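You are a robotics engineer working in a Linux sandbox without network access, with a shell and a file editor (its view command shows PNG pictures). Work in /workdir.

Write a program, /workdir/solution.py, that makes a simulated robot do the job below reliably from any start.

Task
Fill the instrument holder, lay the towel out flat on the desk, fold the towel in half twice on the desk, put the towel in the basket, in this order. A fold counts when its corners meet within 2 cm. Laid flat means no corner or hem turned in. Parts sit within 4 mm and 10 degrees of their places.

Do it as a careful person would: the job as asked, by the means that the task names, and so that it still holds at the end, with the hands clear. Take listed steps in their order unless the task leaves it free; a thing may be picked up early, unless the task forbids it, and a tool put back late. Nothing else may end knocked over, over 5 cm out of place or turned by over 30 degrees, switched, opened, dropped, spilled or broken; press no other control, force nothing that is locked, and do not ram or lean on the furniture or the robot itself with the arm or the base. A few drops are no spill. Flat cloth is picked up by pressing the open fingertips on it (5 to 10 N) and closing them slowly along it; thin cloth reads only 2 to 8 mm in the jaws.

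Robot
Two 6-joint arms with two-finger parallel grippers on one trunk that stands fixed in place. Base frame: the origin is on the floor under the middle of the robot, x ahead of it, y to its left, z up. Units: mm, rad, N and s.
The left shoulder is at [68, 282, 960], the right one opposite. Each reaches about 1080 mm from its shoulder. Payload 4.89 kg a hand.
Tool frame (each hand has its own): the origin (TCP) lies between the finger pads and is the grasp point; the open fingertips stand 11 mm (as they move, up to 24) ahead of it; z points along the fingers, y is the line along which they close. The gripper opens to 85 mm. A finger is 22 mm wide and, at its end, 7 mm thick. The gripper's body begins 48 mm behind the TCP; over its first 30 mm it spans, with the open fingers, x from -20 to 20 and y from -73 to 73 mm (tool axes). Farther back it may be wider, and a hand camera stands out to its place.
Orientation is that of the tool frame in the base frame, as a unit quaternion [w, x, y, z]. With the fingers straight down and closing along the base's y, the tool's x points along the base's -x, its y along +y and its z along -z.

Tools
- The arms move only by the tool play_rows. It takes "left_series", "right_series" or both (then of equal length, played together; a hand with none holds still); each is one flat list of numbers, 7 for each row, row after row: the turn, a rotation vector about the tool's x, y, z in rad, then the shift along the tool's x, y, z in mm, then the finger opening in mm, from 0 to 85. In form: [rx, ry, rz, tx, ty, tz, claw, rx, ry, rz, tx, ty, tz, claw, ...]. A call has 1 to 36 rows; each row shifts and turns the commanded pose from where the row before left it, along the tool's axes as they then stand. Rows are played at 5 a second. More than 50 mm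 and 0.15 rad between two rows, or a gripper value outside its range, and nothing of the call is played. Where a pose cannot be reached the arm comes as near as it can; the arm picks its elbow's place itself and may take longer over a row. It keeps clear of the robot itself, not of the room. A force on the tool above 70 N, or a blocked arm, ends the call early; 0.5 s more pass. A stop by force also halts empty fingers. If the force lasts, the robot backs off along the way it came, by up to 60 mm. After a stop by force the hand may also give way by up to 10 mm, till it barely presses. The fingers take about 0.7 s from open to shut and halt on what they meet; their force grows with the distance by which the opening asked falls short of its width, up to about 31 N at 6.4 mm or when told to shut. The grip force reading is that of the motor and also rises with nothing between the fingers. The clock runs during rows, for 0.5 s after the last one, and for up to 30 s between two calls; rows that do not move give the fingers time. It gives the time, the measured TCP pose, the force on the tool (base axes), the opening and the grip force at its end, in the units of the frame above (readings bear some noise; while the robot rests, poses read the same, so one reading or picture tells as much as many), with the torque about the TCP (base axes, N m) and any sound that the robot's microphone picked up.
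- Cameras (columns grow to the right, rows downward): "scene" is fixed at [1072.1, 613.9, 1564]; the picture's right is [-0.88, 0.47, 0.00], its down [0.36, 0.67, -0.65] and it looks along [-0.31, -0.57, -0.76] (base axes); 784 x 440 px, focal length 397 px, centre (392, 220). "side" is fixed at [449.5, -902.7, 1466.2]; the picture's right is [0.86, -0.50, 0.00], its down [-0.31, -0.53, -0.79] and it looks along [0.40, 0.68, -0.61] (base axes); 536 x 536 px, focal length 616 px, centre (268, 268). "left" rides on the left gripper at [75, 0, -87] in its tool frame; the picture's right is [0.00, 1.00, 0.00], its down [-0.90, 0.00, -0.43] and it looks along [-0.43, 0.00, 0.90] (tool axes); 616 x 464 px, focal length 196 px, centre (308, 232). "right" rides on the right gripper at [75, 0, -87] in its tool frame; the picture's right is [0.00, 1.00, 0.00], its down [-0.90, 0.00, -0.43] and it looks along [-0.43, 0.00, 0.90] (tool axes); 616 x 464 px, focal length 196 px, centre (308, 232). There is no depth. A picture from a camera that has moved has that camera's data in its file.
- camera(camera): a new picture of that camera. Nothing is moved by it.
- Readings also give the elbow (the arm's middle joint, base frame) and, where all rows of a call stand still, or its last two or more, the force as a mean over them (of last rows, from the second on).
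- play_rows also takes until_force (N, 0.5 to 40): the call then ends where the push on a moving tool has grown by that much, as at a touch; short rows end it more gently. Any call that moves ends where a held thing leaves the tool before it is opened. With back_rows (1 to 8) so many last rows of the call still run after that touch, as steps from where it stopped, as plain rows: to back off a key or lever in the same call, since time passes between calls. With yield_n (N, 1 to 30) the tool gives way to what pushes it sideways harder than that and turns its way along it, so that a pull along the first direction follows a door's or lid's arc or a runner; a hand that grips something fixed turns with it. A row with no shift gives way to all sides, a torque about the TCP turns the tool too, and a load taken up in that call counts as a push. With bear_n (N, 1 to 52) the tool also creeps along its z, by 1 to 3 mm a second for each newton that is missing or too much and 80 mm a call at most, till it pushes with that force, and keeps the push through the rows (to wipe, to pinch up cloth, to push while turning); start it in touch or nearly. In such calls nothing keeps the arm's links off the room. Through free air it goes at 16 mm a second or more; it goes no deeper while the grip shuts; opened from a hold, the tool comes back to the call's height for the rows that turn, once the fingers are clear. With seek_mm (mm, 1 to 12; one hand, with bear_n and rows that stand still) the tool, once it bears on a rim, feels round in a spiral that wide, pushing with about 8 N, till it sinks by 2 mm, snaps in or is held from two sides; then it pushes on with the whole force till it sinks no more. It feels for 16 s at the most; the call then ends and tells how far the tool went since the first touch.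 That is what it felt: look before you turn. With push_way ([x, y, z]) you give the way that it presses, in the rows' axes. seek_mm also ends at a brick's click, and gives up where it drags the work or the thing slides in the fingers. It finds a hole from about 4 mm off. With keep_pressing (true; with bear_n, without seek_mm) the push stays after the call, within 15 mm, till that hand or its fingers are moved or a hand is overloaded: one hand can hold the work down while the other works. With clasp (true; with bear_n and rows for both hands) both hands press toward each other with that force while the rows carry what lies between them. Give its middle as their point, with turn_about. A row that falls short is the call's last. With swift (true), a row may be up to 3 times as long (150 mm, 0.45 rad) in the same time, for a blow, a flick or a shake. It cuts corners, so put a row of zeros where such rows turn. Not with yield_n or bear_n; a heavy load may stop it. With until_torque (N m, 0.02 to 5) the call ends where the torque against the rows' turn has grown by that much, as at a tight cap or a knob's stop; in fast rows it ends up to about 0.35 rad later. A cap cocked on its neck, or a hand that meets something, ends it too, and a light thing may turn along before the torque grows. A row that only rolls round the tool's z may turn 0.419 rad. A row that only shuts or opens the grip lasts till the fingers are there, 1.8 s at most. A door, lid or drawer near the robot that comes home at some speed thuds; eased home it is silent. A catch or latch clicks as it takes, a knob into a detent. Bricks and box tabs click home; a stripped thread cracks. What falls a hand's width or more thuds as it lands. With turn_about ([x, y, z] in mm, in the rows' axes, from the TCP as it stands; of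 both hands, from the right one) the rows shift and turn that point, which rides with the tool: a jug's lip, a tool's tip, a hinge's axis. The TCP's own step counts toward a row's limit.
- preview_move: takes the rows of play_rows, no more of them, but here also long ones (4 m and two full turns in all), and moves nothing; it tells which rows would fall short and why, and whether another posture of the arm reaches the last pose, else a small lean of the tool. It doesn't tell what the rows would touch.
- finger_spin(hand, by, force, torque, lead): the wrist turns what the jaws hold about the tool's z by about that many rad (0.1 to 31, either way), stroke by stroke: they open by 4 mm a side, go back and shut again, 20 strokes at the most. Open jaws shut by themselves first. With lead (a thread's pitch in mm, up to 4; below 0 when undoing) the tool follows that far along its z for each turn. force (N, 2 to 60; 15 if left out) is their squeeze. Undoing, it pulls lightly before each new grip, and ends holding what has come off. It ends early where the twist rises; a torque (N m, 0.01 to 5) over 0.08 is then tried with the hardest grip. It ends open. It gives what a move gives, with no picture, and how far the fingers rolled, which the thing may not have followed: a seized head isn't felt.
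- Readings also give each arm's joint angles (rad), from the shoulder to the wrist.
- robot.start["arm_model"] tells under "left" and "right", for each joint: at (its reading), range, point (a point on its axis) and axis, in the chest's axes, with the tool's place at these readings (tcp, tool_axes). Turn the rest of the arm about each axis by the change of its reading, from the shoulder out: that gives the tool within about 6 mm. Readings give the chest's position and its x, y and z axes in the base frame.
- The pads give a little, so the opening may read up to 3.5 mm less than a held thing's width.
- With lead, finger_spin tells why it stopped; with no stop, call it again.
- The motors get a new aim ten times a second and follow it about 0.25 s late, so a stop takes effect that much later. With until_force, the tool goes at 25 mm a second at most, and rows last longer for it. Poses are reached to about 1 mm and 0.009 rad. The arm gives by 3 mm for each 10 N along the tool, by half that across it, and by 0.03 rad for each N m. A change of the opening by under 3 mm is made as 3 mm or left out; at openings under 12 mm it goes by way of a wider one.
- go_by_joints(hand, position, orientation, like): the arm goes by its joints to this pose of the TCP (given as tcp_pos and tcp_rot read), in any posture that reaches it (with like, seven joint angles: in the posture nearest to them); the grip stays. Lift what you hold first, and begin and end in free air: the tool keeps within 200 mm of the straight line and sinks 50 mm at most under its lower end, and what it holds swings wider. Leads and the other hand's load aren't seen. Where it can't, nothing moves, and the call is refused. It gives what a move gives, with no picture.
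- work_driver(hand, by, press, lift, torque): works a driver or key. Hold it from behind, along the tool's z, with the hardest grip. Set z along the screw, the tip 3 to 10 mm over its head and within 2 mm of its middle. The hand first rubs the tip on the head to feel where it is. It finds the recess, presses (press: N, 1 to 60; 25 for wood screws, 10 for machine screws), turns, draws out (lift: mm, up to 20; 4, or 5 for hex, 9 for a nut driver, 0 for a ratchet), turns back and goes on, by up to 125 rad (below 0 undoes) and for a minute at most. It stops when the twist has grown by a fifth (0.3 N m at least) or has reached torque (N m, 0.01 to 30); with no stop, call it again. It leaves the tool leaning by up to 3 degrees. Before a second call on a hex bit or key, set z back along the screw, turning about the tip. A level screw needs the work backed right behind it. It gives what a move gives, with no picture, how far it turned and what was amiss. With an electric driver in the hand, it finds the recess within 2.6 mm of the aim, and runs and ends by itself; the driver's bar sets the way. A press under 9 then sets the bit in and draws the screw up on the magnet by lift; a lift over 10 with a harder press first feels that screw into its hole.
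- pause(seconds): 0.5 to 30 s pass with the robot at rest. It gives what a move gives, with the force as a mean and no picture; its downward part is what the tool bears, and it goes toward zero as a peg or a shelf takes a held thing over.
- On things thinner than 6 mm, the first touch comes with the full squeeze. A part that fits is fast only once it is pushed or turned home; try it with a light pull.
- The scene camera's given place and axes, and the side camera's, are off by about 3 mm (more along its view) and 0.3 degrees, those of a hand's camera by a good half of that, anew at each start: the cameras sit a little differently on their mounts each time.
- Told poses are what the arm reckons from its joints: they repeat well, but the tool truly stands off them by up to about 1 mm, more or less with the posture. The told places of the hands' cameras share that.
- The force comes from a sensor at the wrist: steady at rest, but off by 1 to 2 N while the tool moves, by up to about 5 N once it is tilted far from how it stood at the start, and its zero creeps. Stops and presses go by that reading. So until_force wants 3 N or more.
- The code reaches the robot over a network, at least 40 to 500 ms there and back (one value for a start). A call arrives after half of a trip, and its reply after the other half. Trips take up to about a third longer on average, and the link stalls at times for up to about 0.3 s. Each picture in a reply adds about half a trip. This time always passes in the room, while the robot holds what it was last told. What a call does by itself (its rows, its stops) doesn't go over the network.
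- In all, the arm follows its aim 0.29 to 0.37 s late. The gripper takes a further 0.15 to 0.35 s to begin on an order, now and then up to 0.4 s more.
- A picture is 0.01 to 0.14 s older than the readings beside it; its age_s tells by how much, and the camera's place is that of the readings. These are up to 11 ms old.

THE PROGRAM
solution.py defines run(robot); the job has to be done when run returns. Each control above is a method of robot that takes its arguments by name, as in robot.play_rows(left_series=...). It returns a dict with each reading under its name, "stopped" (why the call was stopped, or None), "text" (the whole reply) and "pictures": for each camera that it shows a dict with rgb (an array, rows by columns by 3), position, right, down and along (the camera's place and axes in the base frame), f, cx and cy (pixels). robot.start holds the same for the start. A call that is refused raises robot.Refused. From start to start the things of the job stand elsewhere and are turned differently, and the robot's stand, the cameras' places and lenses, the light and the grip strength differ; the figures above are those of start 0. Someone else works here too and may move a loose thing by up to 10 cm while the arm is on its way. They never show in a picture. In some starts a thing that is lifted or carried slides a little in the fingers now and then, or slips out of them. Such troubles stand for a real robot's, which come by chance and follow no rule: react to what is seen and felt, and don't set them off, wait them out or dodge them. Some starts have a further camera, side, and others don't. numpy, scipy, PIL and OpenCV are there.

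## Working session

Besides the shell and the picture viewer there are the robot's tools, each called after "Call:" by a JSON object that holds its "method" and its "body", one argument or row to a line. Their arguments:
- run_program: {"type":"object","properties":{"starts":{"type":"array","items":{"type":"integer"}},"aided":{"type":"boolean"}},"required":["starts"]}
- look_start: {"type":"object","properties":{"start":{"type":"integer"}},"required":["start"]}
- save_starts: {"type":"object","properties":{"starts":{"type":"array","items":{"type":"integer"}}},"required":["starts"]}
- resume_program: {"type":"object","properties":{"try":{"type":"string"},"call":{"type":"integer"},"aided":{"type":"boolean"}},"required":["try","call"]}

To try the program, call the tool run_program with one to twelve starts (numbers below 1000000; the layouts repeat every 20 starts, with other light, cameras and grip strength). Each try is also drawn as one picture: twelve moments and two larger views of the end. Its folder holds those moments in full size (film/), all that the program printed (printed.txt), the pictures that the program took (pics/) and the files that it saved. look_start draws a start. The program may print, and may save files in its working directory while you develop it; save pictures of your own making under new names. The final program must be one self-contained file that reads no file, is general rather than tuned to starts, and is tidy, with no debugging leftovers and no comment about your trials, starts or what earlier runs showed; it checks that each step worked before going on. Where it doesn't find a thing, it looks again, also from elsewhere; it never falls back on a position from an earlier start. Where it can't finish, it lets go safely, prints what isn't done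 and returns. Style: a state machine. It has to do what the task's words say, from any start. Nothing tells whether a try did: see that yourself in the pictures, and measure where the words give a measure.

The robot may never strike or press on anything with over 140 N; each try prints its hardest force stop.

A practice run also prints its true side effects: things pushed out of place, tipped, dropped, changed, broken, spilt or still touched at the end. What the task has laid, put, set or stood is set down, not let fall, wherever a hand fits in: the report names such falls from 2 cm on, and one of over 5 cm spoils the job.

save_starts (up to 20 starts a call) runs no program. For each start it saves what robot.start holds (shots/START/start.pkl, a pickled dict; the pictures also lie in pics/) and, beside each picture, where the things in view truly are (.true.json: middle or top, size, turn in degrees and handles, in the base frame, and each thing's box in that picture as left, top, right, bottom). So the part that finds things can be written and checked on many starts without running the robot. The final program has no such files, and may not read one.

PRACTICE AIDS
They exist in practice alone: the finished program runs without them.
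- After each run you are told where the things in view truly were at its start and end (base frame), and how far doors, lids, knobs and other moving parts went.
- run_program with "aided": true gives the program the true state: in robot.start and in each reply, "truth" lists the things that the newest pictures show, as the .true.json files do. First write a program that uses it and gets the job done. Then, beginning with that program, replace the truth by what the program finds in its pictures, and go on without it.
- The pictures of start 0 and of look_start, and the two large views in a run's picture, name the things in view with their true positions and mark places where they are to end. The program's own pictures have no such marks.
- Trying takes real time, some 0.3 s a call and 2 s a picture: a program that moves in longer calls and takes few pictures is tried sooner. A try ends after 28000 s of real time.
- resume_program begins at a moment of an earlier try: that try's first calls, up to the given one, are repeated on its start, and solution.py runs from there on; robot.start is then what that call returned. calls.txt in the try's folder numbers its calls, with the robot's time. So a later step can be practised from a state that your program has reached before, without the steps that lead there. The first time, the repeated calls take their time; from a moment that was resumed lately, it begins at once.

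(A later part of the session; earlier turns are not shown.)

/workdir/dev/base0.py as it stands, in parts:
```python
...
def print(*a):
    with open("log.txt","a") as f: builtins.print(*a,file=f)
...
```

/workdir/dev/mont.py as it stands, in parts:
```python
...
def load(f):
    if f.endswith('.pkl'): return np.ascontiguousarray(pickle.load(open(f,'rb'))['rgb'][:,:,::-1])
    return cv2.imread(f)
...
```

```bash
cd /workdir && cat src/30_rigid.py src/35_cloth.py
```

```text
# ------------------------------------------------------ rigid things: shapes and fitting

def along_outline(outline, spacing, margin=0.0):
    """Evenly spread points of a closed outline, with its direction at each."""
    points, ways = [], []
    for a, b in zip(outline, np.roll(outline, -1, 0)):
        length = np.linalg.norm(b - a)
        count = max(1, int(round(length / spacing)))
        for s in margin + (np.arange(count) + 0.5) / count * (length - 2 * margin):
            points.append(a + s * unit(b - a))
            ways.append(unit(b - a))
    return np.array(points), np.array(ways)


class Shape:
    """A solid of convex pieces, standing on z = 0, that can tell its visible edges."""
    signed = False

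    def __init__(self, *pieces):
        self.pieces = [np.vstack([at(outline, z) for outline, z in rings]) for rings in pieces]
        self.hulls = [ConvexHull(piece) for piece in self.pieces]
        self.corners = np.vstack(self.pieces)
        self.height = self.corners[:, 2].max()
        edges = []
        for number, (piece, hull) in enumerate(zip(self.pieces, self.hulls)):
            for face, neighbours in enumerate(hull.neighbors):
                for corner, other in enumerate(neighbours):
                    first, second = hull.equations[[face, other], :3]
                    if face < other and first @ second < 0.9999:
                        a, b = piece[np.delete(hull.simplices[face], corner)]
                        count = max(1, int(np.linalg.norm(b - a) / 3.5))
                        edges += [(a + (k + 0.5) / count * (b - a), unit(b - a), first, second, number)
                                  for k in range(count)]
        self.points, self.ways, self.first, self.second, self.piece = map(np.array, zip(*edges))
        self.sharp = (self.first * self.second).sum(1) < 0.5

    def edges(self, eye):
        """Points and directions of the edges that are seen from this place."""
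        sight = eye - self.points
        first, second = (self.first * sight).sum(1) > 0, (self.second * sight).sum(1) > 0
        seen = (first != second) | (first & self.sharp)
        for number, hull in enumerate(self.hulls if len(self.hulls) > 1 else ()):
            which = np.flatnonzero(seen & (self.piece != number))
            start = self.points[which] @ hull.equations[:, :3].T + hull.equations[:, 3] - 1.5
            rate = sight[which] @ hull.equations[:, :3].T + 1e-9
            enters = np.where(rate < 0, -start / rate, 0).max(1, initial=0)
            leaves = np.where(rate > 0, -start / rate, 1).min(1, initial=1)
            seen[which[enters < leaves]] = False
        return self.points[seen], self.ways[seen]


def lathe(*profile):
    return [(circle(radius), z) for radius, z in profile]


def prism(outline, height):
    return [(outline, 0.0), (outline, height)]


class Kind:
    """A kind of instrument: its shape, its colour at a level, and how the jaws take it."""

    def __init__(self, name, shape, colour, level, width, tip_level, jaw_yaws=None, fits=(0.0,)):
        self.name, self.shape, self.colour, self.level = name, shape, colour, level
        self.width = width          # between the jaws
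        self.tip_level = tip_level  # of the fingertips above the part's foot
        self.jaw_yaws = jaw_yaws    # of the hand against the part; None for a round one
        self.fits = fits            # turns at which it lies in its pocket as the card shows
        foot = shape.pieces[0][shape.pieces[0][:, 2] == 0, :2]
        self.outline = foot[ConvexHull(foot).vertices]


BLOCK = Kind("tone block", Shape(prism(box_outline(100, 38), 37)), "pale wood", 37, 38, 20,
             jaw_yaws=(0, np.pi), fits=(0, np.pi))
COWBELL = Kind("cowbell", Shape(prism(np.array([[36, 17], [-36, 25], [-36, -25], [36, -17]]), 30)),
               "dark", 28, 72, 18, jaw_yaws=(np.pi / 2, -np.pi / 2))
PIPE = Kind("pitch pipe", Shape(lathe((27, 0), (27, 24))), "grey", 24, 54, 13)
BELL = Kind("hand bell", Shape(lathe((23, 0), (22, 4), (15, 26), (9, 35), (5, 37)),
                               lathe((4, 38), (7.5, 78), (7, 86), (4, 92))), "brass", 6, 14, 62)
SHAKER = Kind("tube shaker", Shape(lathe((18, 0), (18, 70))), "green", 70, 36, 42)


class Holder:
    """The tray: a wooden frame round grey foam with red-floored pockets."""
    signed = True
    size, top, foam, floor = (212, 202), 22.0, 20.0, 6.0
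    # In the order of the card: kind, middle and outline of each pocket.
    pockets = [(BLOCK, (-39.8, 61.6), box_outline(102.4, 40.7)),
               (COWBELL, (-53.8, -58.6), box_outline(74.6, 52.7)),
               (PIPE, (55.6, -57.6), circle(28.4)),
               (BELL, (-24.9, 3.1), circle(24.4, 36)),
               (SHAKER, (65.5, 65.6), circle(19.4, 30)),
               (SHAKER, (65.5, 4.0), circle(19.4, 30))]

    def __init__(self, filled=()):
        """The edges of the empty pockets and of the frame, all darker on their left."""
        loops = [along_outline(at(outline + middle, self.foam), 4.0, 2.0 * (len(outline) == 4))
                 for number, (_, middle, outline) in enumerate(self.pockets) if number not in filled]
        loops.append(along_outline(at(box_outline(199, 189), self.top), 7.0, 4.0))
        self.points, self.ways = (np.vstack(rows) for rows in zip(*loops))

    @classmethod
    def seat(cls, holder, number):
        """The pose of a part that sits in this pocket."""
        return holder @ upright(cls.pockets[number][1], cls.floor, 0.0)

    def edges(self, eye):
        return self.points, self.ways


class Basket:
    size, top, floor = (300, 210), 40.0, 4.0
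    shape = Shape(prism(box_outline(*size), top))


def find_edges(view, model, seen_as, reach):
    """Search across the model's projected edges for those of the picture.

    Returns the model's points, the search directions, the pixels found and their weights.
    """
    points, ways = model.edges(inverse(seen_as)[:3, 3])
    pixels = view.pixels(apply(seen_as, points))
    keep = sample(view.free, pixels) > 0.99
    keep &= (abs(pixels - view.centre) < view.centre - reach - 2).all(1)
    points, ways, pixels = points[keep], ways[keep], pixels[keep]
    if not keep.any():
        return points, pixels, pixels, np.zeros(0)
    way = unit(view.pixels(apply(seen_as, points + ways)) - pixels)
    normal = across(way)
    steps = np.arange(-reach - 1, reach + 1.01, 0.5)
    lines = pixels[:, None] + steps[:, None] * normal[:, None]
    profile = sum(sample(view.rgb, lines + k * way[:, None]) for k in (-1.2, 0, 1.2)) / 3
    change = profile[:, 2:] - profile[:, :-2]
    strength = change[..., 1] if model.signed else np.sqrt((change ** 2).mean(-1))
    strength = strength / (profile.mean((1, 2))[:, None] + 20)
    before, here, after, steps = strength[:, :-2], strength[:, 1:-1], strength[:, 2:], steps[2:-2]
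    peaks = np.where((here >= before) & (here >= after), np.maximum(here, 0), 0)
    best = np.arange(len(here)), (np.sqrt(peaks) * np.exp(-(steps / reach) ** 2)).argmax(1)
    bend = np.minimum(before[best] - 2 * here[best] + after[best], -1e-6)
    offset = steps[best[1]] + 0.25 * np.clip((before[best] - after[best]) / bend, -1, 1)
    return points, normal, pixels + offset[:, None] * normal, ramp(peaks[best], 0.012, 0.05)


def align(views, model, seen_as, spread, reaches=(8, 6, 4, 3, 2, 2)):
    """Fit numbers so that the model's edges meet those of the pictures.

    seen_as(numbers, view) is the model's pose in that view's camera; spread tells how far
    each number may be expected to lie from zero.  Returns the numbers and the share of the
    model's visible edges that the pictures confirm.
    """
    spread = np.array(spread, float)
    numbers, agreement = np.zeros(len(spread)), 0.0
    for reach in reaches:
        found = [find_edges(view, model, seen_as(numbers * spread, view), reach) for view in views]
        weight = np.concatenate([item[3] for item in found])
        if len(weight) < 12:
            return numbers * spread, 0.0

        def misfit(values):
            return np.concatenate([
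                ((view.pixels(apply(seen_as(values * spread, view), points)) - pixels) * normal).sum(1)
                for view, (points, normal, pixels, _) in zip(views, found)])

        error = misfit(numbers)
        slope = np.array([misfit(numbers + step) - error for step in np.eye(len(spread)) * 1e-3]).T * 1e3
        for _ in range(4):
            weighted = slope.T * weight / (1 + (error / (0.25 * reach)) ** 2)
            step = -np.linalg.solve(weighted @ slope + 2 * np.eye(len(spread)),
                                    weighted @ error + 2 * numbers)
            numbers, error = numbers + step, error + slope @ step
        agreement = np.mean(weight * (abs(error) < 1.2))
    return numbers * spread, agreement


def fit_pose(views, model, guess, spread=(6, 6, 0, 0, 0, 0.1), **options):
    """Refine a pose; spread is the freedom along and about the thing's own axes."""
    numbers, agreement = align(views, model, lambda six, view: inverse(view.camera) @ guess @ nudge(six),
                               spread, **options)
    return guess @ nudge(numbers), agreement


def calibrate(views, guess):
    """How the hand camera sits on its mount, and the holder's pose, from views all round it."""
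    def seen_as(numbers, view):
        return inverse(view.told @ nudge(numbers[:6])) @ guess @ nudge(numbers[6:])

    numbers, agreement = align(views, Holder(), seen_as, [2, 2, 3] + [0.005] * 3 + [6, 6, 6, 0, 0, 0.1],
                               reaches=(9, 8, 6, 4, 3, 2, 2))
    return nudge(numbers[:6]), guess @ nudge(numbers[6:]), agreement


def stencil(outlines, yaw, step, radius):
    """The outlines, turned by yaw and filled, on a square patch of a Grid."""
    half = int(radius / step)
    patch = np.zeros((2 * half + 1, 2 * half + 1), np.uint8)
    for outline in outlines:
        cells = (outline @ turn(UP * yaw)[:2, :2].T / step + half)[:, ::-1]
        cv2.fillPoly(patch, [np.round(cells * 16).astype(np.int32)], 1, shift=4)
    return np.float32(patch)


def correlate(image, patch):
    return cv2.filter2D(np.float32(image), -1, patch / patch.sum(), borderType=cv2.BORDER_CONSTANT)


def spot_holder(views, grid, desk_z, filled=()):
    """The holder's rough pose, from its pattern of red pockets in grey foam."""
    red, foam = (grid.colour(views, name, desk_z + Holder.foam) for name in ("red", "dark"))
    outlines = [outline + middle for _, middle, outline in Holder.pockets]
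    empty = [outline for number, outline in enumerate(outlines) if number not in filled]
    best = (-np.inf, None)
    for yaw in np.radians(np.arange(0, 360, 3)):
        tray, rim = (stencil([box_outline(*np.add(Holder.size, more))], yaw, grid.step, 175)
                     for more in (-14, 20))
        score = correlate(foam - red, tray - stencil(outlines, yaw, grid.step, 175))
        score -= correlate(foam + red, rim - tray)
        if empty:
            score += correlate(red, stencil(empty, yaw, grid.step, 175))
        if score.max() > best[0]:
            best = score.max(), upright(grid.xy.reshape(-1, 2)[score.argmax()], desk_z, yaw)
    return best[1]


def spot_basket(views, grid, desk_z):
    """The pose of the white basket on the wooden desk, and how well its edges agree."""
    white, red = (grid.colour(views, name, desk_z + Basket.top) for name in ("grey", "towel"))
    best = (-np.inf, None)
    for yaw in np.radians(np.arange(-90, 90, 4)):
        body, halo = (stencil([box_outline(*np.add(Basket.size, more))], yaw, grid.step, 220)
                      for more in (0, 40))
        score = correlate(white + 0.7 * red, body) - correlate(white, halo - body)
        if score.max() > best[0]:
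            best = score.max(), upright(grid.xy.reshape(-1, 2)[score.argmax()], desk_z, yaw)
    place, agreement = fit_pose(views, Basket.shape, best[1])
    return place, agreement * (best[0] > 0.35)


def spot_edge(views, desk_z):
    """The x of the desk's near edge, where wood gives way to the grey floor."""
    grid = Grid((400, -300), (800, 400), 1.0)
    wood, count = grid.merge(views, [ramp(view.blue, 0.34, 0.12) for view in views], desk_z)
    rise = np.percentile((wood[8:] - wood[:-8]) * (count[:-8] > 0.9), 70, axis=1)
    weight = np.maximum(rise - rise.max() / 2, 0)
    if rise.max() < 0.4:
        raise Setback("the desk's edge is not in view")
    return weight @ grid.xy[4:-4, 0, 0] / weight.sum()


def peaks(score, grid, count, apart):
    """The cells of the highest scores that lie this far apart."""
    score = score.copy()
    for _ in range(count):
        cell = np.unravel_index(score.argmax(), score.shape)
        yield cell, score[cell]
        score[dist(grid.xy, grid.xy[cell]) < apart] = -np.inf


def spot_kind(views, grid, desk_z, kind, holder, count=3):
    """Likely poses of such a part standing on the desk, as (score, pose), the best first."""
    own = grid.colour(views, kind.colour, desk_z + kind.level)
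    wood = grid.colour(views, "desk", desk_z + kind.level)
    wider = kind.outline + 16 * np.sign(kind.outline) if kind.jaw_yaws else kind.outline * 1.7
    yaws = np.radians(np.arange(0, 180, 6)) if kind.jaw_yaws else [0.0]
    scores = []
    for yaw in yaws:
        body, halo = (stencil([outline], yaw, grid.step, 80) for outline in (kind.outline, wider))
        scores.append(correlate(own, body) + correlate(0.3 * (wood - 1) - 0.5 * own, halo - body))
    best = np.max(scores, 0)
    best[outside(grid.xy, footprint(holder, box_outline(*Holder.size))) < 10] = -1
    found = []
    for cell, score in peaks(best, grid, count, 32):
        if score > 0.15:
            yaw = yaws[np.argmax([layer[cell] for layer in scores])]
            ends = (0, np.pi) if kind is COWBELL else (0,)
            spread = (4, 4, 0, 0, 0, 0.1 if kind.jaw_yaws else 0)
            fits = [fit_pose(views, kind.shape, upright(grid.xy[cell], desk_z, yaw + end), spread,
                             reaches=(5, 4, 3, 2, 2)) for end in ends]
            place, agreement = max(fits, key=lambda fit: fit[1])
            found.append((0.7 * agreement + 0.3 * score, place))
    return sorted(found, key=lambda item: -item[0])


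def spot_parts(views, grid, desk_z, kinds, holder):
    """The listed parts that are seen on the desk, as (kind, pose)."""
    options = [(score, kind, place) for kind in dict.fromkeys(kinds)
               for score, place in spot_kind(views, grid, desk_z, kind, holder)]
    wanted, parts = list(kinds), []
    for score, kind, place in sorted(options, key=lambda option: -option[0]):
        taken = any(dist(place[:3, 3], other[:3, 3]) < 30 for _, other in parts)
        if score > 0.5 and kind in wanted and not taken:
            wanted.remove(kind)
            parts.append((kind, place))
    return parts
# ------------------------------------------------------------------ the towel in pictures

class Corner:
    """A tip of the towel's outline.  'merit' is high for a clean, square corner of one layer."""

    def __init__(self, place, edges, merit):
        self.place, self.edges, self.merit = place, edges, merit
        self.inward = unit(edges[0] + edges[1])


def fit_line(points):
    """A point of the best line through the points, and its direction from first to last."""
    middle = points.mean(0)
    way = np.linalg.svd(points - middle, full_matrices=False)[2][0]
    return middle, way if way @ (points[-1] - points[0]) > 0 else -way


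def crossing(first, second):
    (a, u), (b, v) = first, second
    return a + u * ((b - a) @ across(v)) / (u @ across(v) or 1e-6)


class Cloth:
    """The towel's outline in one picture, laid on the level z."""
    length, width = 450.0, 298.0
    spacing = 2.0

    def __init__(self, view, z, hidden=()):
        """hidden: corner points of things that may hide the towel, or be taken for it."""
        self.view, self.z = view, z
        self.free = view.free.copy()
        for thing in hidden:
            self.free *= 1 - view.shadow(thing, grow=2)
        red = view.colour("towel") * self.free
        _, labels, stats, _ = cv2.connectedComponentsWithStats(
            cv2.morphologyEx(np.uint8(red > 0.5), cv2.MORPH_OPEN, np.ones((3, 3))))
        if len(stats) < 2 or stats[1:, 4].max() < 500:
            raise Setback("the towel is not in view")
        near = ndimage.binary_dilation(labels == 1 + stats[1:, 4].argmax(), iterations=3)
        fine = cv2.resize(red * near, None, fx=3, fy=3, interpolation=cv2.INTER_LINEAR)
        contours = cv2.findContours(np.uint8(fine > 0.5), cv2.RETR_EXTERNAL, cv2.CHAIN_APPROX_NONE)[0]
        points = view.on_plane((max(contours, key=len)[:, 0] - 1) / 3, z)[:, :2].clip(-2500, 2500)
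        points = ndimage.gaussian_filter1d(points, 1.5, axis=0, mode="wrap")
        self.area = (across(points) * np.roll(points, -1, 0)).sum() / 2
        if self.area < 0:
            self.area, points = -self.area, points[::-1]
        run = np.r_[0, np.cumsum(dist(points[1:], points[:-1]))]
        marks = np.arange(0, run[-1], self.spacing)
        self.outline = np.stack([np.interp(marks, run, values) for values in points.T], 1)
        self.sure = sample(cv2.erode(self.free, np.ones((7, 7)), borderValue=0),
                           view.project(at(self.outline, z))) > 0.5
        moments = cv2.moments(np.float32(self.outline))
        self.middle = np.array([moments["m10"], moments["m01"]]) / moments["m00"]

    def stretch(self, index, first, last):
        """Indices of the outline from 'first' to 'last' mm after the given point."""
        return (index + np.linspace(first, last, 1 + int(abs(last - first) / self.spacing))
                / self.spacing).round().astype(int) % len(self.outline)

    def roughness(self, place, edges):
        """How much the shading varies just inside a corner: folds and other layers show."""
        steps = np.arange(7.0, 44.0, 3.0)
        inside = [place + a * edges[0] + b * edges[1] for a in steps for b in steps if a + b < 54]
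        return np.std(sample(self.view.light, self.view.project(at(inside, self.z))))

    def corners(self):
        """The tips of the outline, the most corner-like first."""
        shift = int(22 / self.spacing)
        before, after = (unit(np.roll(self.outline, way * shift, 0) - self.outline) for way in (1, -1))
        angle = np.arctan2((across(after) * before).sum(1), (after * before).sum(1)) % (2 * np.pi)
        sharpest = ndimage.minimum_filter1d(angle, 2 * shift + 1, mode="wrap")
        found = []
        for index in np.flatnonzero((angle == sharpest) & (angle < 2.45)):
            if not self.sure[self.stretch(index, -20, 20)].all():
                continue
            lines = [fit_line(self.outline[self.stretch(index, 6 * way, 30 * way)]) for way in (-1, 1)]
            place, edges = crossing(*lines), [way for _, way in lines]
            blunt = dist(self.outline, place).min()
            straight = []
            for way, (point, edge) in zip((-1, 1), lines):
                off = abs((self.outline[self.stretch(index, 0, 120 * way)] - point) @ across(edge))
                run = np.arange(len(off)) * self.spacing
                straight.append(run[(run > 8) & (off > 2.5 + 0.12 * run)].min(initial=120))
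            merit = (ramp(abs(np.arccos(edges[0] @ edges[1]) - 1.53), 0.85, 0.15)
                     * ramp(blunt, 14, 4) * ramp(min(straight), 0, 60)
                     * (0.3 + 0.7 * ramp(self.roughness(place, edges), 0.22, 0.05)))
            found.append(Corner(place if blunt < 5 else self.outline[index], edges, merit))
        return sorted(found, key=lambda corner: -corner.merit)

    def quad(self):
        """Four corners, anticlockwise from the near right one, and how far the outline strays.

        Returns the corners, how much of each is missing, and the largest bulge or dent of a side.
        """
        box = hull_of(cv2.boxPoints(cv2.minAreaRect(np.float32(self.outline))).astype(float))
        outward = unit(unit(box - np.roll(box, 1, 0)) + unit(box - np.roll(box, -1, 0)))
        outward = np.roll(outward, -outward.sum(1).argmin(), 0)
        corners = np.array([
            crossing(*(fit_line(self.outline[self.stretch(index, 22 * way, 70 * way)]) for way in (-1, 1)))
            for index in (self.outline @ outward.T).argmax(0)])
        missing = np.array([dist(self.outline, corner).min() for corner in corners])
        return corners, missing, abs(outside(self.outline, corners)).max()
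```

```bash
cd /workdir && cat dev/build.py dev/hook.py dev/common.py dev/e6.py dev/lib.py dev/sub.py
```

```text
import sys,glob,pickle,re
"""build.py final | build.py tail.py"""
src='\n\n'.join(open(f).read() for f in sorted(glob.glob('/workdir/src/*.py')))
if sys.argv[1]=='final':
    src=''.join(l for l in src.splitlines(True) if '#DBG' not in l)
else:
    am=pickle.load(open('/workdir/shots/0/start.pkl','rb'))['arm_model']
    src+=open('/workdir/dev/hook.py').read()+'ARM_MODEL = %r\n'%(am,)
    for f in sys.argv[1:]: src+=open(f).read() if f.endswith('.py') else f+'\n'
compile(src,'s','exec'); open('/workdir/solution.py','w').write(src); print(len(src.splitlines()),'lines')

# ======================= dev hook (not in the final file)
import os, pickle, builtins, time, traceback
np.set_printoptions(precision=1, suppress=True, linewidth=200)
START = int(os.getcwd().split("start")[-1].split("_")[0].split("/")[0]) if "start" in os.getcwd() else -1
def LOG(*a):
    with open("log.txt", "a") as f: builtins.print(*[round(float(x), 2) if isinstance(x, (float, np.floating)) else x for x in a], file=f)
_print = builtins.print
def print(*a):
    LOG("PRINT", *a); _print(*a)
class Spy:
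    def __init__(s, robot):
        s.r, s.Refused, s.n, s.calls, s.truth = robot, robot.Refused, 0, 0, {}
        s.start = dict(robot.start)
        if "arm_model" not in s.start: s.start["arm_model"] = ARM_MODEL
        s.last = s.start; s.note(s.start); s.rig = None; s.t0 = time.time()
    def note(s, r):
        names = {}
        for t in r.get("truth") or []: names.setdefault(t["name"], []).append(t)
        s.truth.update(names)
    def __getattr__(s, name):
        def call(**kw):
            r = getattr(s.r, name)(**kw); s.calls += 1
            if "left_tcp_pos" in r: s.last = r
            hands = [h for h in SIDE if h + "_series" in kw] or list(SIDE)
            opts = {k: v for k, v in kw.items() if "series" not in k}
            LOG("  #%d %s t=%.1f rt=%d" % (s.calls, name[:5], r.get("clock", -1), time.time() - s.t0), len(kw.get(hands[0] + "_series", [])) // 7, opts or "",
                *["%s %s F%s w%s" % (h[0].upper(), r[h + "_tcp_pos"], r.get(h + "_mean force", r[h + "_force"]), r[h + "_grip_width"]) for h in hands if h + "_tcp_pos" in r], r["stopped"] or "")
            with open("texts.txt", "a") as f: f.write("#%d %s\n" % (s.calls, r["text"]))
            return r
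        return call
    def camera(s, camera):
        r = s.r.camera(camera=camera); s.n += 1; s.calls += 1; s.note(r)
        p = dict(r["pictures"][camera]); p["truth"] = r.get("truth"); p["cam"] = camera
        p["state"] = {k: v for k, v in s.last.items() if k not in ("pictures", "text", "truth", "arm_model")}
        if s.rig and camera in SIDE:
            tool = s.rig.tool(camera)
            p["position"] = apply(tool, s.rig.eye.setdefault(camera, apply(inverse(tool), p["position"]))); p["mount"] = s.rig.mount[camera]
        pickle.dump(p, open("s%03d_%s.pkl" % (s.n, camera), "wb"))
        LOG("  #%d snap s%03d_%s" % (s.calls, s.n, camera), *[(t["own_corners"], t["lies_open"], t["top_z"]) for t in r.get("truth") or [] if t["name"] == "towel" and SHOW_TOWEL])
        return r
SHOW_TOWEL = True
def corners(spy): return np.array(spy.truth["towel"][0]["own_corners"])
def tpinch(rig, h, c, inward, yaw, depth=18, w=56):
    g = rig.arms[h].leaned(pose(at(c[:2] + depth * unit(inward[:2]), 757), pointing(yaw)))
    rig.claw[h] = w
    rig.go(h, rig.arms[h].leaned(at_height(g, 880)), at_height(g, 780))
    rig.go(h, at_height(g, 745), step=10, until_force=4)
    rig.jaws([h], 0, rows=5, still=2, bear_n=6)
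def tipat(rig, h, p, yaw):
    g = pose(p, pointing(yaw))
    for _ in range(3):
        R = rig.arms[h].leaned(pose(np.array(p) - 20 * g[:3, 2], pointing(yaw)))
        g = pose(np.array(p) - 20 * R[:3, 2], R)
    return g
def flatten(spy, rig, dyaw, turn2, Y=-140, gap=262):
    C = corners(spy); t = spy.truth["towel"][0]
    inward = np.array(t["centre"]) - C[3]
    tpinch(rig, "right", C[3], inward, heading(inward))
    here = rig.tool("right")
    R = lambda x, y, z, yaw: tipat(rig, "right", (x, y, z), yaw)
    L = lambda x, y, z, yaw: tipat(rig, "left", (x, y, z), yaw)
    y1 = Y - 30
    rig.go("right", shifted(here, at(0.3 * inward, 150)), R(760, y1, 1080, heading(inward)), R(700, y1, 1270, 0), R(500, y1, 1270, dyaw / 3), R(500, y1, 1000, dyaw * .7), R(500, y1, 800, dyaw), still=3)
    rig.go("right", *[R(x, y1, 780, dyaw) for x in (600, 700, 800, 900, 980)], step=25)
    rig.go("left", pose((700, 50, 1000), pointing(-0.8)))
    rig.look("left")
    C = corners(spy)
    inward = unit(unit((C[3] - C[2])[:2]) + unit((C[1] - C[2])[:2]))
    yl = wrap(heading(inward) + turn2)
    LOG("second inward", np.degrees(heading(inward)))
    tpinch(rig, "left", C[2], inward, yl)
    rig.look("left")
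    lf, rf = -2.36 + turn2, 2.36
    p = rig.where("left")
    rig.move({"left": L(p[0], p[1], 900, yl), "right": R(920, y1, 900, dyaw)},
             {"left": L(660, Y + 90, 1150, (yl + lf) / 2), "right": R(780, Y - 90, 1150, dyaw)},
             {"left": L(520, Y + 120, 1200, lf), "right": R(520, Y - 120, 1200, dyaw)})
    if dyaw < 0: rf = -2.85
    rig.move({"left": L(500, Y + gap / 2, 810, lf), "right": R(500, Y - gap / 2, 810, rf)}, still=3)
    spy.camera("scene")
    rig.move(*[{"left": L(x, Y + gap / 2, z, lf), "right": R(x, Y - gap / 2, z, rf)} for x, z in ((600, 790), (700, 790), (800, 790), (850, 790), (900, 785), (950, 775), (990, 765), (1010, 760), (1028, 754))], step=25, still=2)
    rig.look("left"); rig.look("right")
    rig.jaws(SIDE, 35, rows=2, still=2)
    rig.move({h: shifted(rig.tool(h), (-10, 0, 50)) for h in SIDE}, {"left": L(780, Y + 200, 1000, -1.57), "right": R(780, Y - 200, 1000, np.sign(rf) * 1.57)})
    rig.jaws(SIDE, 85)
    rig.look("left")
RUN = int(os.getcwd().split("/")[-1].split("_")[0])
def pinch2(rig, goals, w, force=6, high=830):
    for h in goals: rig.claw[h] = w
    rig.move({h: at_height(g, high) for h, g in goals.items()}, {h: at_height(g, 785) for h, g in goals.items()})
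    for h, g in goals.items():
        rig.go(h, at_height(g, 740), step=10, until_force=3.5)
        rig.jaws([h], 0, rows=3, still=2, bear_n=force, push_way=[float(v) for v in -g[2, :3]])
def letgo(rig, hands, w=30, away=(0, 0, 60)):
    rig.jaws(hands, w, rows=1, still=2)
    rig.move({h: shifted(rig.tool(h), away) for h in hands}, step=20)
def pinch3(rig, goals, w, force=6, high=830):
    for h in goals: rig.claw[h] = w
    rig.move({h: at_height(g, high) for h, g in goals.items()}, {h: at_height(g, 776) for h, g in goals.items()})
    rig.jaws(list(goals), w, rows=2, bear_n=force)
    rig.jaws(list(goals), 0, rows=3, still=2, bear_n=force)
def run(robot):
    spy = Spy(robot); rig = spy.rig = Rig(spy)
    rig.look("left"); C = corners(spy); near = {"left": 1, "right": 0}
    R = lambda h, t: pointing(-1.57 * SIDE[h], t, 0)
    for cycle in range(4):
        for _ in range(2):
            if max(abs(C[near[h], 0] - 575) for h in SIDE) < 5: break
            G = {h: pose(at(C[near[h]], 0) * (0, 1, 0) + (670, -25 * SIDE[h], 772), R(h, 0)) for h in SIDE}
            rig.claw.update(left=14, right=14)
            rig.move({h: at_height(G[h], 840) for h in SIDE}, G); rig.jaws(list(SIDE), 14, rows=2, bear_n=5)
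            rig.move({h: shifted(rig.tool(h), (1.15 * (575 - C[near[h], 0]), 0, 0)) for h in SIDE}, step=10, bear_n=5)
            rig.move({h: at_height(G[h], 840) for h in SIDE}); rig.look("left"); C0, C = C, corners(spy); LOG("REL slide", C0[:2, 0], C[:2])
        iy = (8, 20)[cycle % 2]
        G = {h: pose((592, C[near[h], 1] - iy * SIDE[h], 744), R(h, 0.8)) @ pose((0, 0, -24)) for h in SIDE}
        rig.claw.update(left=56, right=56)
        rig.move({h: shifted(G[h], (-45, 0, 60)) for h in SIDE}, {h: shifted(G[h], (-35, 0, 0)) for h in SIDE}, G, step=25, still=1)
        rig.jaws(list(SIDE), 0, rows=3, still=2); w0 = [rig.width(h) for h in SIDE]; rig.look("left")
        mv = lambda dx, z, t: {h: pose((592 + dx, G[h][1, 3], 740 + z), R(h, t)) @ pose((0, 0, -24)) for h in SIDE}
        rig.move(mv(5, 30, 0.7), mv(60, 90, 0.4), mv(120, 105, 0.1), mv(180, 70, 0), mv(220, 35, 0), mv(240, 14, 0), step=25, still=2)
        rig.look("left"); H = corners(spy); T = {h: rig.where(h) for h in SIDE}; w1 = [rig.width(h) for h in SIDE]
        letgo(rig, list(SIDE), 16, (10, 0, 70)); rig.look("left"); C0, C = C, corners(spy)
        for i, h in enumerate(SIDE): LOG("REL clamp", iy, h, "over", 595 - C0[near[h], 0], w0[i], w1[i], "held", (H[near[h]] - T[h]) * (1, SIDE[h], 1), "after", (C[near[h]] - at(T[h], 740)) * (1, SIDE[h], 1))
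        s, d, w = -1, 25, 32
        G = {h: pose(C[near[h]] + (s * (d - w / 2), -7 * SIDE[h], 0), R(h, 0)) for h in SIDE}
        pinch3(rig, G, w, 5); w0 = [rig.width(h) for h in SIDE]
        mv = lambda f, z: {h: at_height(pose(G[h][:3, 3] + (f * (600 - G[h][0, 3]), 0, 0), R(h, 0)), 763 + z) for h in SIDE}
        rig.move(mv(.05, 30), mv(.25, 80), mv(.5, 95), mv(.75, 70), mv(.93, 35), mv(1, 12), step=25, still=2)
        rig.look("left"); H = corners(spy); T = {h: rig.where(h) for h in SIDE}; w1 = [rig.width(h) for h in SIDE]
        letgo(rig, list(SIDE), 16, (s * 10, 0, 70)); rig.look("left"); C = corners(spy)
        for i, h in enumerate(SIDE): LOG("REL pinch", h, w0[i], w1[i], "held", (H[near[h]] - T[h]) * (s, SIDE[h], 1), "after", (C[near[h]] - at(T[h], 740)) * (s, SIDE[h], 1))
import sys,glob,pickle,time,json,os
sys.path.insert(0,'/workdir/dev')
from mont import mont,load
for _f in sorted(glob.glob('/workdir/src/*.py')): exec(compile(open(_f).read(),_f,'exec'))
np.set_printoptions(precision=2,suppress=True,linewidth=170)
def P(f): return pickle.load(open(f,'rb'))
def V(f,mount=None):
    p=P(f); h=p['cam']
    if mount is None: mount=p.get('mount',np.eye(4))
    if h in SIDE:
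        s=p['state']; w,x,y,z=s[h+'_tcp_rot']
        if 'mount' not in p: p['position']=np.array(s[h+'_tcp_pos'])+Rotation.from_quat([x,y,z,w]).apply([75,0,-87.1])
        v=View(p,mount,pose(s[h+'_tcp_pos'],Rotation.from_quat([x,y,z,w]).as_matrix()),s[h+'_grip_width'])
    else: v=View(p)
    v.p=p; v.truth=p.get('truth') or []; v.bgr=np.ascontiguousarray(p['rgb'][:,:,::-1]); v.file=f; return v
def tpose(t): return upright(t['centre'],t['foot_top_z'][0],np.radians(t['yaw']))
def tr(v,n): return [t for t in v.truth if t['name']==n]
def draw(v,model,T,k=3,half=70,col=(255,0,255),c=None):
    pts,_=model.edges(apply(inverse(T),v.position)); uv=v.project(apply(T,pts))
    c=np.clip(uv.mean(0) if c is None else c,half,np.array(v.bgr.shape[1::-1])-half).astype(int)
    im=cv2.resize(v.bgr[c[1]-half:c[1]+half,c[0]-half:c[0]+half],None,fx=k,fy=k,interpolation=cv2.INTER_CUBIC)
    for q in (uv-c+half+.5)*k-.5: cv2.circle(im,tuple(int(x) for x in q.round()),0 if k<3 else 1,col,-1)
    return im
def sub(f,a,b):
    f='/workdir/'+f; s=open(f).read(); assert s.count(a)==1,(f,a,s.count(a)); open(f,'w').write(s.replace(a,b))
def between(f,a,z,b):
    f='/workdir/'+f; s=open(f).read(); assert s.count(a)==1,(f,a,s.count(a)); i=s.index(a); j=s.index(z,i+1) if z else len(s); open(f,'w').write(s[:i]+b+s[j:])
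```

View /workdir/start0/pics/000_scene.png

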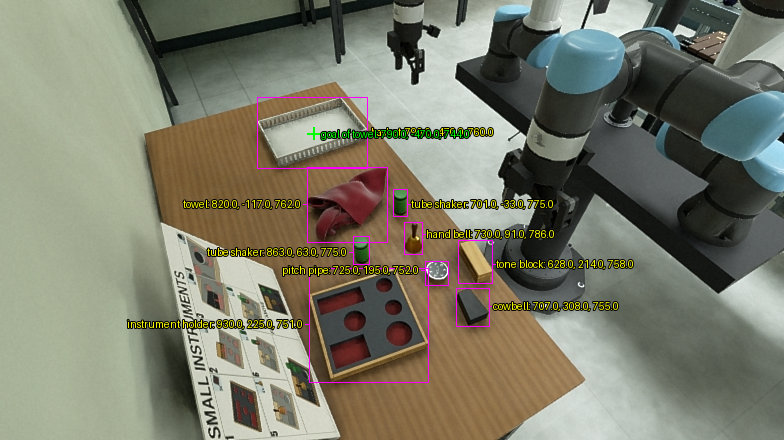

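```bash
cd /workdir && cat dev/t_cal.py dev/t_parts.py dev/t_cloth.py dev/t_lay.py dev/base0.py; cat shots/0/pics/000_scene.true.json | python3 -c "
import json,sys
for t in json.load(sys.stdin): print(t)" | cut -c1-700; ls runs | tr '\n' ' '
```

```text
from lib import *
out={}
for d in sorted(glob.glob('/workdir/runs/006_*')):
    vs=[V(f) for f in sorted(glob.glob(d+'/s0[1-7]*.pkl'))]
    T=tpose(tr(vs[1],'instrument holder')[0]); t0=time.time()
    g=spot_holder(vs[:3],Grid((560,-200),(1150,650),4),740)
    g1,a1=fit_pose(vs[:3],Holder(),g,(6,6,10,0,0,0.1))
    m,H,a=calibrate(vs[1:2]+vs[3:],g1)
    e=lambda A:np.r_[(A-T)[:3,3],np.degrees(rotvec(inverse(T)@A)[2])]
    rel=np.array([(inverse(v.tool)@v.told)[:3,3] for v in vs])
    for v in vs: v.camera=v.told@m
    per=np.array([(fit_pose([v],Holder(),H,(6,6,3,0,0,.1))[0]-H)[:3,3] for v in vs[3:]])
    print(d[-7:],e(g),e(H),'a %.2f'%a,m[:3,3],np.degrees(rotvec(m)),'rel',rel.std(0),'per',abs(per).max(0),'%.1fs'%(time.time()-t0))
    out[d]=(m,H)
pickle.dump(out,open('/workdir/dev/cal.pkl','wb'))
from lib import *
cal=P('cal.pkl'); G=Grid((560,-220),(1120,640),3)
from collections import defaultdict
S=defaultdict(list)
for d in sorted(cal):
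    m,H=cal[d]; fs=sorted(glob.glob(d+'/s*.pkl')); vs=[V(f,m) for f in fs[:3]]
    for f,k in zip(fs[7:12],(BLOCK,COWBELL,PIPE,BELL,SHAKER)):
      for mode in (0,1):
        v=V(f,m); T=[tpose(t) for u in vs+[v] for t in tr(u,k.name)]
        r=spot_kind(vs,G,H[2,3],k,H) if mode==0 else spot_kind([v],Grid.around(v.tool[:3,3],60,2),H[2,3],k,H,1)
        n=0
        for s,p in r:
            t=min(T,key=lambda t:dist(t[:3,3],p[:3,3])); e=dist(t[:3,3],p[:3,3]); a=np.degrees(rotvec(inverse(t)@p)[2]) if k.jaw_yaws else 0
            if k is BLOCK: a=(a+90)%180-90
            if e<15: S[k.name,mode].append((s,e,abs(a))); n+=1
            else: S[k.name,'false'].append((s,0,0))
        if n<(2 if k is SHAKER and mode==0 else 1): print('miss',d,k.name,mode)
for k,v in S.items(): print(k,len(v),np.min(v,0),np.median(v,0),np.max(v,0))
exec(open('/workdir/dev/lib.py').read())
def other(v):
    s=v.p['state']; h=OTHER[v.p['cam']]; w,x,y,z=s[h+'_tcp_rot']; T=pose(s[h+'_tcp_pos'],Rotation.from_quat([x,y,z,w]).as_matrix())
    return [apply(T,p) for p in gripper_pieces(s[h+'_grip_width'])] if T[2,3]<900 else []
def top(v,c,z=744,r=280,step=1.6):
    g=Grid.around(c,r,step); im=sample(v.bgr,v.project(at(g.xy,z))); return g,np.ascontiguousarray(im)
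def show(f,z=744,r=280,step=1.6,quad=False):
    v=V(f)
    try: c=Cloth(v,z,other(v))
    except Setback as e: print(f,e); return v.bgr[::2,::2]
    g,im=top(v,c.middle,z,r,step); I=lambda p:tuple(int(x) for x in g.cells(p).round())
    for p,s in zip(c.outline[::2],c.sure[::2]): cv2.circle(im,I(p),0,(0,255,0) if s else (255,0,0),-1)
    C=np.array(tr(v,'towel')[0]['own_corners']) if tr(v,'towel') else np.zeros((0,3))
    for p in C: cv2.circle(im,I(p),2,(255,255,0),-1)
    im=np.ascontiguousarray(im[::-1,::-1]); J=lambda p:(im.shape[1]-1-I(p)[0],im.shape[0]-1-I(p)[1])
    if quad:
        q,m,s=c.quad(); print(f[-32:],'sides',dist(q,np.roll(q,-1,0)).round(),'miss',m.round(1),'stray %.1f'%s,'area %.3f'%(c.area/450/298),'err',[(p-C[dist(C,p).argmin(),:2]).round().tolist() for p in q if len(C) and dist(C,p).min()<40])
        for p in q: cv2.circle(im,J(p),3,(0,255,255),1)
    else:
      for k in c.corners():
        cv2.line(im,J(k.place),J(k.place+25*k.inward),(0,255,255),1); cv2.putText(im,'%d/%d'%(100*k.merit,100*c.roughness(k.place,k.edges)),J(k.place-14*k.inward+[0,30]),0,0.38,(255,255,255),1)
    return im
if __name__=='__main__':
    q=sys.argv[1]=='q'; fs=sys.argv[2:]
    mont([show(f,quad=q) for f in fs],5,'/workdir/v/a.png',['/'.join(f.split('/')[-2:])[:-4] for f in fs])
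exec(open('/workdir/dev/lib.py').read())
ims=[]
for s in range(20):
    T={}
    for f in glob.glob(f'/workdir/shots/{s}/pics/*.true.json'):
        for t in json.load(open(f))['things']:
            if 'centre' in t: T[(t['name'],tuple(t['centre']))]=t
    T=list(T.values())
    im=np.full((260,560,3),255,np.uint8)
    px=lambda p:(np.c_[(520-p[:,1])/2,(1100-p[:,0])/2]).astype(np.int32)
    ys=[]
    for t in T:
        if t['name']=='towel':
            for i,c in enumerate(px(np.array(t['own_corners']))): cv2.putText(im,str(i),tuple(int(x) for x in c),0,0.5,(0,0,255),2)
        else:
            fp=footprint(upright(t['centre'],0,np.radians(t['yaw'])),box_outline(*t['size'][:2])); cv2.polylines(im,[px(fp)],True,(0,0,0),2)
            if t['name']=='instrument holder': h=fp
            elif t['name']=='basket': b=fp
            elif t['name']!='leaflet': ys.append(fp[:,1].min())
    print(s,'basket edge',b[:,1].max().round(),'holder ymin',h[:,1].min().round(),'xmin',h[:,0].min().round(),'gap',(h[:,1].min()-b[:,1].max()).round(),'parts ymin',np.sort(ys)[:3].round())
    ims.append(im)
mont(ims,4,'/workdir/v/lay.png',[str(i) for i in range(20)],0.6)
import time, pickle, builtins, os
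def print(*a):
    with open("log.txt","a") as f: builtins.print(*a,file=f)
import numpy as np, cv2
from scipy.spatial.transform import Rotation as Rot

def down(yaw=0.0, lean=0.0, roll=0.0):
    """fingers down; yaw about base z; lean about tool y; roll about tool x"""
    return Rot.from_euler('z', yaw) * Rot.from_quat([0, 1, 0, 0]) * Rot.from_euler('y', lean)* Rot.from_euler('x', roll)

class Bot:
    def __init__(s, robot):
        s.r = robot; s.last = robot.start; s.n = 0
        s.claw = {h: 85.0 if robot.start[h+'_grip_width']>80 else (0.0 if robot.start[h+'_finger_force']>5 else robot.start[h+'_grip_width']) for h in ('left', 'right')}
    def pos(s, h): return np.array(s.last[h + '_tcp_pos'], float)
    def rot(s, h):
        w, x, y, z = s.last[h + '_tcp_rot']; return Rot.from_quat([x, y, z, w])
    def rows(s, h, poses):
        p, R = s.pos(h), s.rot(h); out = []
        for q, S, c in poses:
            out += list((R.inv() * S).as_rotvec()) + list(R.inv().apply(q - p)) + [c]
            p, R = q, S
        return [float(v) for v in out]
    def play(s, paths, **kw):
        n = len(next(iter(paths.values())))
        for k in range(0, n, 36):
            a = {h + '_series': s.rows(h, P[k:k + 36]) for h, P in paths.items()}
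            t = time.time()
            s.last = s.r.play_rows(**a, **kw)
            for h, P in paths.items():
                s.claw[h] = P[min(n, k + 36) - 1][2]
                print('play', h, len(P[k:k+36]), 'rt %.1f' % (time.time() - t), 'clock', s.last['clock'], 'want', np.round(P[min(n, k + 36) - 1][0],1), 'got', s.pos(h), 'F', s.last[h + '_force'], 'w', s.last[h + '_grip_width'], s.last[h+'_finger_force'], s.last['stopped'], list(s.last['pictures']))
            if s.last['stopped']: break
        return s.last
    def move(s, goals, step=40, turn=0.14, still=0, **kw):
        n = 1; G = {}
        for h, (p, R, c) in goals.items():
            p = s.pos(h) if p is None else np.array(p, float); R = s.rot(h) if R is None else R; c = s.claw[h] if c is None else c
            G[h] = (p, R, c)
            n = max(n, int(np.ceil(np.linalg.norm(p - s.pos(h)) / step)), int(np.ceil((s.rot(h).inv() * R).magnitude() / turn)))
        paths = {}
        for h, (p, R, c) in G.items():
            p0, R0 = s.pos(h), s.rot(h); v = (R0.inv() * R).as_rotvec()
            paths[h] = [(p0 + (p - p0) * t, R0 * Rot.from_rotvec(v * t), c) for t in np.arange(1, n + 1) / n] + [(p, R, c)] * still
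        return s.play(paths, **kw)
    def go(s, h, p=None, R=None, c=None, **kw): return s.move({h: (p, R, c)}, **kw)
    def snap(s, cam, name=None):
        t = time.time()
        r = s.r.camera(camera=cam); s.n += 1
        p = dict(r['pictures'][cam]); p['truth'] = r.get('truth'); p['cam']=cam
        p['state'] = {k: v for k, v in s.last.items() if k not in ('pictures', 'text', 'truth','arm_model')}
        pickle.dump(p, open('%s.pkl' % (name or 's%02d_%s' % (s.n, cam)), 'wb'))
        print('snap', s.n, cam, 'rt %.1f' % (time.time() - t), [k for k in r if k not in ('pictures',)] if s.n==1 else '')
        for t in p['truth'] or []:
            if t['name']=='towel': print('   towel', t['own_corners'], t['lies_open'], t['top_z'])
        return p

SIDE={'left':1,'right':-1}
def unit(v):
    v=np.array(v,float); return v/np.linalg.norm(v)
def arm(h,p,R):
    M=R.as_matrix(); z=M[:,2]; s=SIDE[h]
    W=np.array(p)-242*z-np.array([60,420*s,960]); r=np.hypot(W[0],W[1])
    th=np.arctan2(W[1],W[0])+np.arcsin(134*s/r); u=np.array([np.cos(th),np.sin(th),0]); n=np.array([-u[1],u[0],0])
    a=unit(np.cross(z,n)); W4=W-100*a
    return np.hypot(W4@u,W4[2]), np.arctan2(np.cross(a,-M[:,0])@z, a@-M[:,0])
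def frame(z,y):
    z=unit(z); y=np.array(y,float); y=unit(y-z*(y@z)); return Rot.from_matrix(np.c_[np.cross(y,z),y,z])
def reachable(h,p,R,lim=803):
    d=unit(np.r_[np.array(p[:2])-[60,420*SIDE[h]],0]); ax=np.cross([0,0,-1],d)
    for a in np.radians(np.arange(0,80,1)):
        S=Rot.from_rotvec(ax*a)*R
        if arm(h,p,S)[0]<lim: return S
    print('UNREACH',h,p); return S
def towel(r):
    return [t for t in r['truth'] if t['name']=='towel'][0]
def pinch(b,h,g,R,w=50,force=6):
    b.go(h,[g[0],g[1],840],R,w)
    b.go(h,[g[0],g[1],775],R,w)
    b.go(h,[g[0],g[1],745],R,step=10,until_force=4)
    p,R=b.pos(h),b.rot(h)
    b.play({h:[(p,R,c) for c in list(np.linspace(w,0,6)[1:])+[0,0]]}, bear_n=force)
time_s
things
002_start0 003_start6 004_start10 004_start5 004_start6 005_start10 005_start7 006_start0 006_start1 006_start11 006_start13 006_start14 006_start17 006_start19 006_start2 006_start3 006_start5 006_start8 006_start9 007_start10 007_start26 007_start30 007_start46 007_start50 007_start6 007_start66 007_start70 008_start10 008_start26 008_start30 008_start46 008_start50 008_start6 009_start106 009_start26 009_start46 009_start6 009_start66 009_start86 010_start106 011_start106 012_start106 013_start106 014_start106 015_start106 
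```

```bash
cd /workdir && cat shots/0/pics/000_scene.true.json | python3 -c "
import json,sys
for t in json.load(sys.stdin)['things']: print(t)" | cut -c1-500; cd dev && python3 t_lay.py && python3 t_parts.py
```

```text
{'name': 'instrument holder', 'centre': [930.0, 225.0, 751.0], 'size': [212.0, 202.0, 22.0], 'yaw': 172.0, 'tilt': 0, 'foot_top_z': [740.0, 762.0], 'box': [309, 268, 428, 382]}
{'name': 'tone block', 'centre': [628.0, 214.0, 758.0], 'size': [100.0, 38.0, 37.0], 'yaw': -99.0, 'tilt': 0, 'foot_top_z': [740.0, 777.0], 'box': [458, 240, 492, 283]}
{'name': 'cowbell', 'centre': [707.0, 308.0, 755.0], 'size': [72.0, 50.0, 30.0], 'yaw': -95.0, 'tilt': 0, 'foot_top_z': [740.0, 770.0], 'box': [456, 288, 489, 326]}
{'name': 'pitch pipe', 'centre': [725.0, 195.0, 752.0], 'size': [54.0, 54.0, 24.0], 'yaw': 58.0, 'tilt': 0, 'foot_top_z': [740.0, 764.0], 'box': [425, 261, 448, 285]}
{'name': 'hand bell', 'centre': [730.0, 91.0, 786.0], 'size': [46.0, 46.0, 92.0], 'yaw': 91.0, 'tilt': 0, 'foot_top_z': [740.0, 832.0], 'box': [404, 222, 422, 254]}
{'name': 'tube shaker', 'centre': [863.0, 63.0, 775.0], 'size': [36.0, 36.0, 70.0], 'yaw': 53.0, 'tilt': 0, 'foot_top_z': [740.0, 810.0], 'box': [353, 236, 369, 264]}
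{'name': 'tube shaker', 'centre': [701.0, -33.0, 775.0], 'size': [36.0, 36.0, 70.0], 'yaw': -143.0, 'tilt': 0, 'foot_top_z': [740.0, 810.0], 'box': [393, 189, 407, 216]}
{'name': 'towel', 'centre': [820.0, -117.0, 762.0], 'corners': [[670.0, -170.0, 778.0], [679.0, -220.0, 743.0], [923.0, -158.0, 769.0], [927.0, -27.0, 747.0]], 'top_z': 802.0, 'own_corners': [[878.0, -129.0, 743.0], [927.0, -27.0, 747.0], [822.0, -31.0, 746.0], [679.0, -220.0, 743.0]], 'lies_open': 0.23, 'box': [307, 167, 387, 242]}
{'name': 'desk', 'top': [940.0, -100.0, 740.0], 'size': [1290.0, 690.0], 'yaw': -90.0}
{'name': 'basket', 'top': [790.0, -470.0, 744.0], 'size': [202.0, 292.0], 'yaw': -90.0}
{'name': 'basket', 'centre': [790.0, -470.0, 760.0], 'size': [210.0, 300.0, 40.0], 'yaw': -90.0, 'tilt': 0, 'foot_top_z': [740.0, 780.0], 'box': [257, 97, 367, 168]}
0 basket edge -365.0 holder ymin 110.0 xmin 811.0 gap 475.0 parts ymin [-58.  38.  68.]
1 basket edge -365.0 holder ymin 140.0 xmin 788.0 gap 505.0 parts ymin [-40.  27. 121.]
2 basket edge -365.0 holder ymin 75.0 xmin 780.0 gap 440.0 parts ymin [-43.  87. 165.]
3 basket edge -365.0 holder ymin 174.0 xmin 817.0 gap 539.0 parts ymin [-114.   55.   62.]
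4 basket edge -365.0 holder ymin 178.0 xmin 794.0 gap 543.0 parts ymin [-28.  56. 167.]
5 basket edge -365.0 holder ymin 1.0 xmin 786.0 gap 366.0 parts ymin [-11. 131. 161.]
6 basket edge -315.0 holder ymin 224.0 xmin 777.0 gap 539.0 parts ymin [ 69.  85. 128.]
7 basket edge -365.0 holder ymin 30.0 xmin 798.0 gap 395.0 parts ymin [-47. -33. 146.]
8 basket edge -365.0 holder ymin 57.0 xmin 787.0 gap 422.0 parts ymin [-77.  36. 122.]
9 basket edge -365.0 holder ymin 236.0 xmin 787.0 gap 601.0 parts ymin [-51.  26.  90.]
10 basket edge -315.0 holder ymin 195.0 xmin 813.0 gap 510.0 parts ymin [ 46.  58. 114.]
11 basket edge -365.0 holder ymin 126.0 xmin 831.0 gap 491.0 parts ymin [-60.  14.  16.]
12 basket edge -365.0 holder ymin 81.0 xmin 795.0 gap 446.0 parts ymin [-26.  50.  70.]
13 basket edge -365.0 holder ymin 176.0 xmin 810.0 gap 541.0 parts ymin [-57.  71. 166.]
14 basket edge -365.0 holder ymin 141.0 xmin 830.0 gap 506.0 parts ymin [-21.  -8. 117.]
15 basket edge -365.0 holder ymin 113.0 xmin 840.0 gap 478.0 parts ymin [-23.  58.  86.]
16 basket edge -365.0 holder ymin 24.0 xmin 785.0 gap 389.0 parts ymin [-38.  44.  84.]
17 basket edge -365.0 holder ymin 98.0 xmin 824.0 gap 463.0 parts ymin [-46.  73. 166.]
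18 basket edge -365.0 holder ymin 25.0 xmin 781.0 gap 390.0 parts ymin [-62.  79. 117.]
19 basket edge -365.0 holder ymin 107.0 xmin 770.0 gap 472.0 parts ymin [-46.  -8.  32.]
('tone block', 0) 12 [0.71 0.51 0.02] [0.78 1.12 0.31] [0.84 1.6  1.12]
('tone block', 'false') 24 [0.34 0.   0.  ] [0.46 0.   0.  ] [0.59 0.   0.  ]
('tone block', 1) 12 [0.68 0.26 0.07] [0.87 0.76 0.37] [0.95 1.36 0.83]
('cowbell', 0) 12 [0.58 0.41 0.02] [0.71 1.37 0.94] [0.81 2.7  2.25]
('cowbell', 'false') 24 [0.33 0.   0.  ] [0.5 0.  0. ] [0.58 0.   0.  ]
('cowbell', 1) 12 [0.53 0.72 0.32] [0.68 1.7  0.96] [  0.71   2.75 167.36]
('pitch pipe', 0) 12 [0.75 0.23 0.  ] [0.84 0.89 0.  ] [0.89 3.09 0.  ]
('pitch pipe', 'false') 24 [0.28 0.   0.  ] [0.45 0.   0.  ] [0.56 0.   0.  ]
('pitch pipe', 1) 12 [0.75 0.26 0.  ] [0.84 0.74 0.  ] [0.9  1.22 0.  ]
('hand bell', 0) 12 [0.74 0.35 0.  ] [0.83 1.05 0.  ] [0.9  1.87 0.  ]
('hand bell', 1) 12 [0.6  0.17 0.  ] [0.86 0.78 0.  ] [0.89 1.92 0.  ]
('tube shaker', 0) 24 [0.71 0.19 0.  ] [0.76 0.87 0.  ] [0.83 2.45 0.  ]
('tube shaker', 'false') 12 [0.21 0.   0.  ] [0.39 0.   0.  ] [0.46 0.   0.  ]
('tube shaker', 1) 12 [0.79 0.46 0.  ] [0.86 1.22 0.  ] [0.92 1.82 0.  ]
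```

```bash
cd /workdir && cat dev/mont.py; ls runs/006_start0 runs/005_start7; python3 dev/mont.py v/a.png 3 0.8 runs/006_start0/s0[1-9]*.pkl
```

```text
import sys,cv2,numpy as np,pickle
def load(f):
    if f.endswith('.pkl'): return np.ascontiguousarray(pickle.load(open(f,'rb'))['rgb'][:,:,::-1])
    return cv2.imread(f)
def mont(ims,cols,out,labels=None,scale=1):
    H=max(i.shape[0] for i in ims); W=max(i.shape[1] for i in ims)
    rows=(len(ims)+cols-1)//cols
    M=np.zeros((rows*H,cols*W,3),np.uint8)
    for k,i in enumerate(ims):
        if i.ndim==2: i=cv2.cvtColor(i,cv2.COLOR_GRAY2BGR)
        y,x=k//cols*H,k%cols*W; M[y:y+i.shape[0],x:x+i.shape[1]]=i
        if labels: cv2.putText(M,labels[k],(x+4,y+int(14/min(1,scale))),0,0.5/min(1,scale),(0,255,255),1 if scale>0.7 else 2)
    if scale!=1: M=cv2.resize(M,None,fx=scale,fy=scale,interpolation=cv2.INTER_AREA if scale<1 else cv2.INTER_CUBIC)
    cv2.imwrite(out,M)
if __name__=='__main__':
    out,cols,scale=sys.argv[1],int(sys.argv[2]),float(sys.argv[3]); fs=sys.argv[4:]
    mont([load(f) for f in fs],cols,out,['/'.join(f.split('/')[-2:])[-36:] for f in fs],scale)
runs/005_start7:
calls.txt
film
film.png
log.txt
pics
printed.txt
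s01_left.pkl
s02_left.pkl
s03_left.pkl
s04_left.pkl
s05_left.pkl
s06_left.pkl
s07_left.pkl
s08_left.pkl
s09_left.pkl
s10_left.pkl
s11_left.pkl
s12_left.pkl
s13_left.pkl
s14_left.pkl
s15_left.pkl
s16_left.pkl
s17_left.pkl
s18_left.pkl
s19_left.pkl
s20_left.pkl
s21_left.pkl
s22_left.pkl
s23_left.pkl
s24_left.pkl
s25_left.pkl
solution.py

runs/006_start0:
calls.txt
film
film.png
log.txt
pics
printed.txt
s01_left.pkl
s02_left.pkl
s03_left.pkl
s04_left.pkl
s05_left.pkl
s06_left.pkl
s07_left.pkl
s08_left.pkl
s09_left.pkl
s10_left.pkl
s11_left.pkl
s12_left.pkl
s13_left.pkl
s14_left.pkl
s15_left.pkl
s16_left.pkl
solution.py
```

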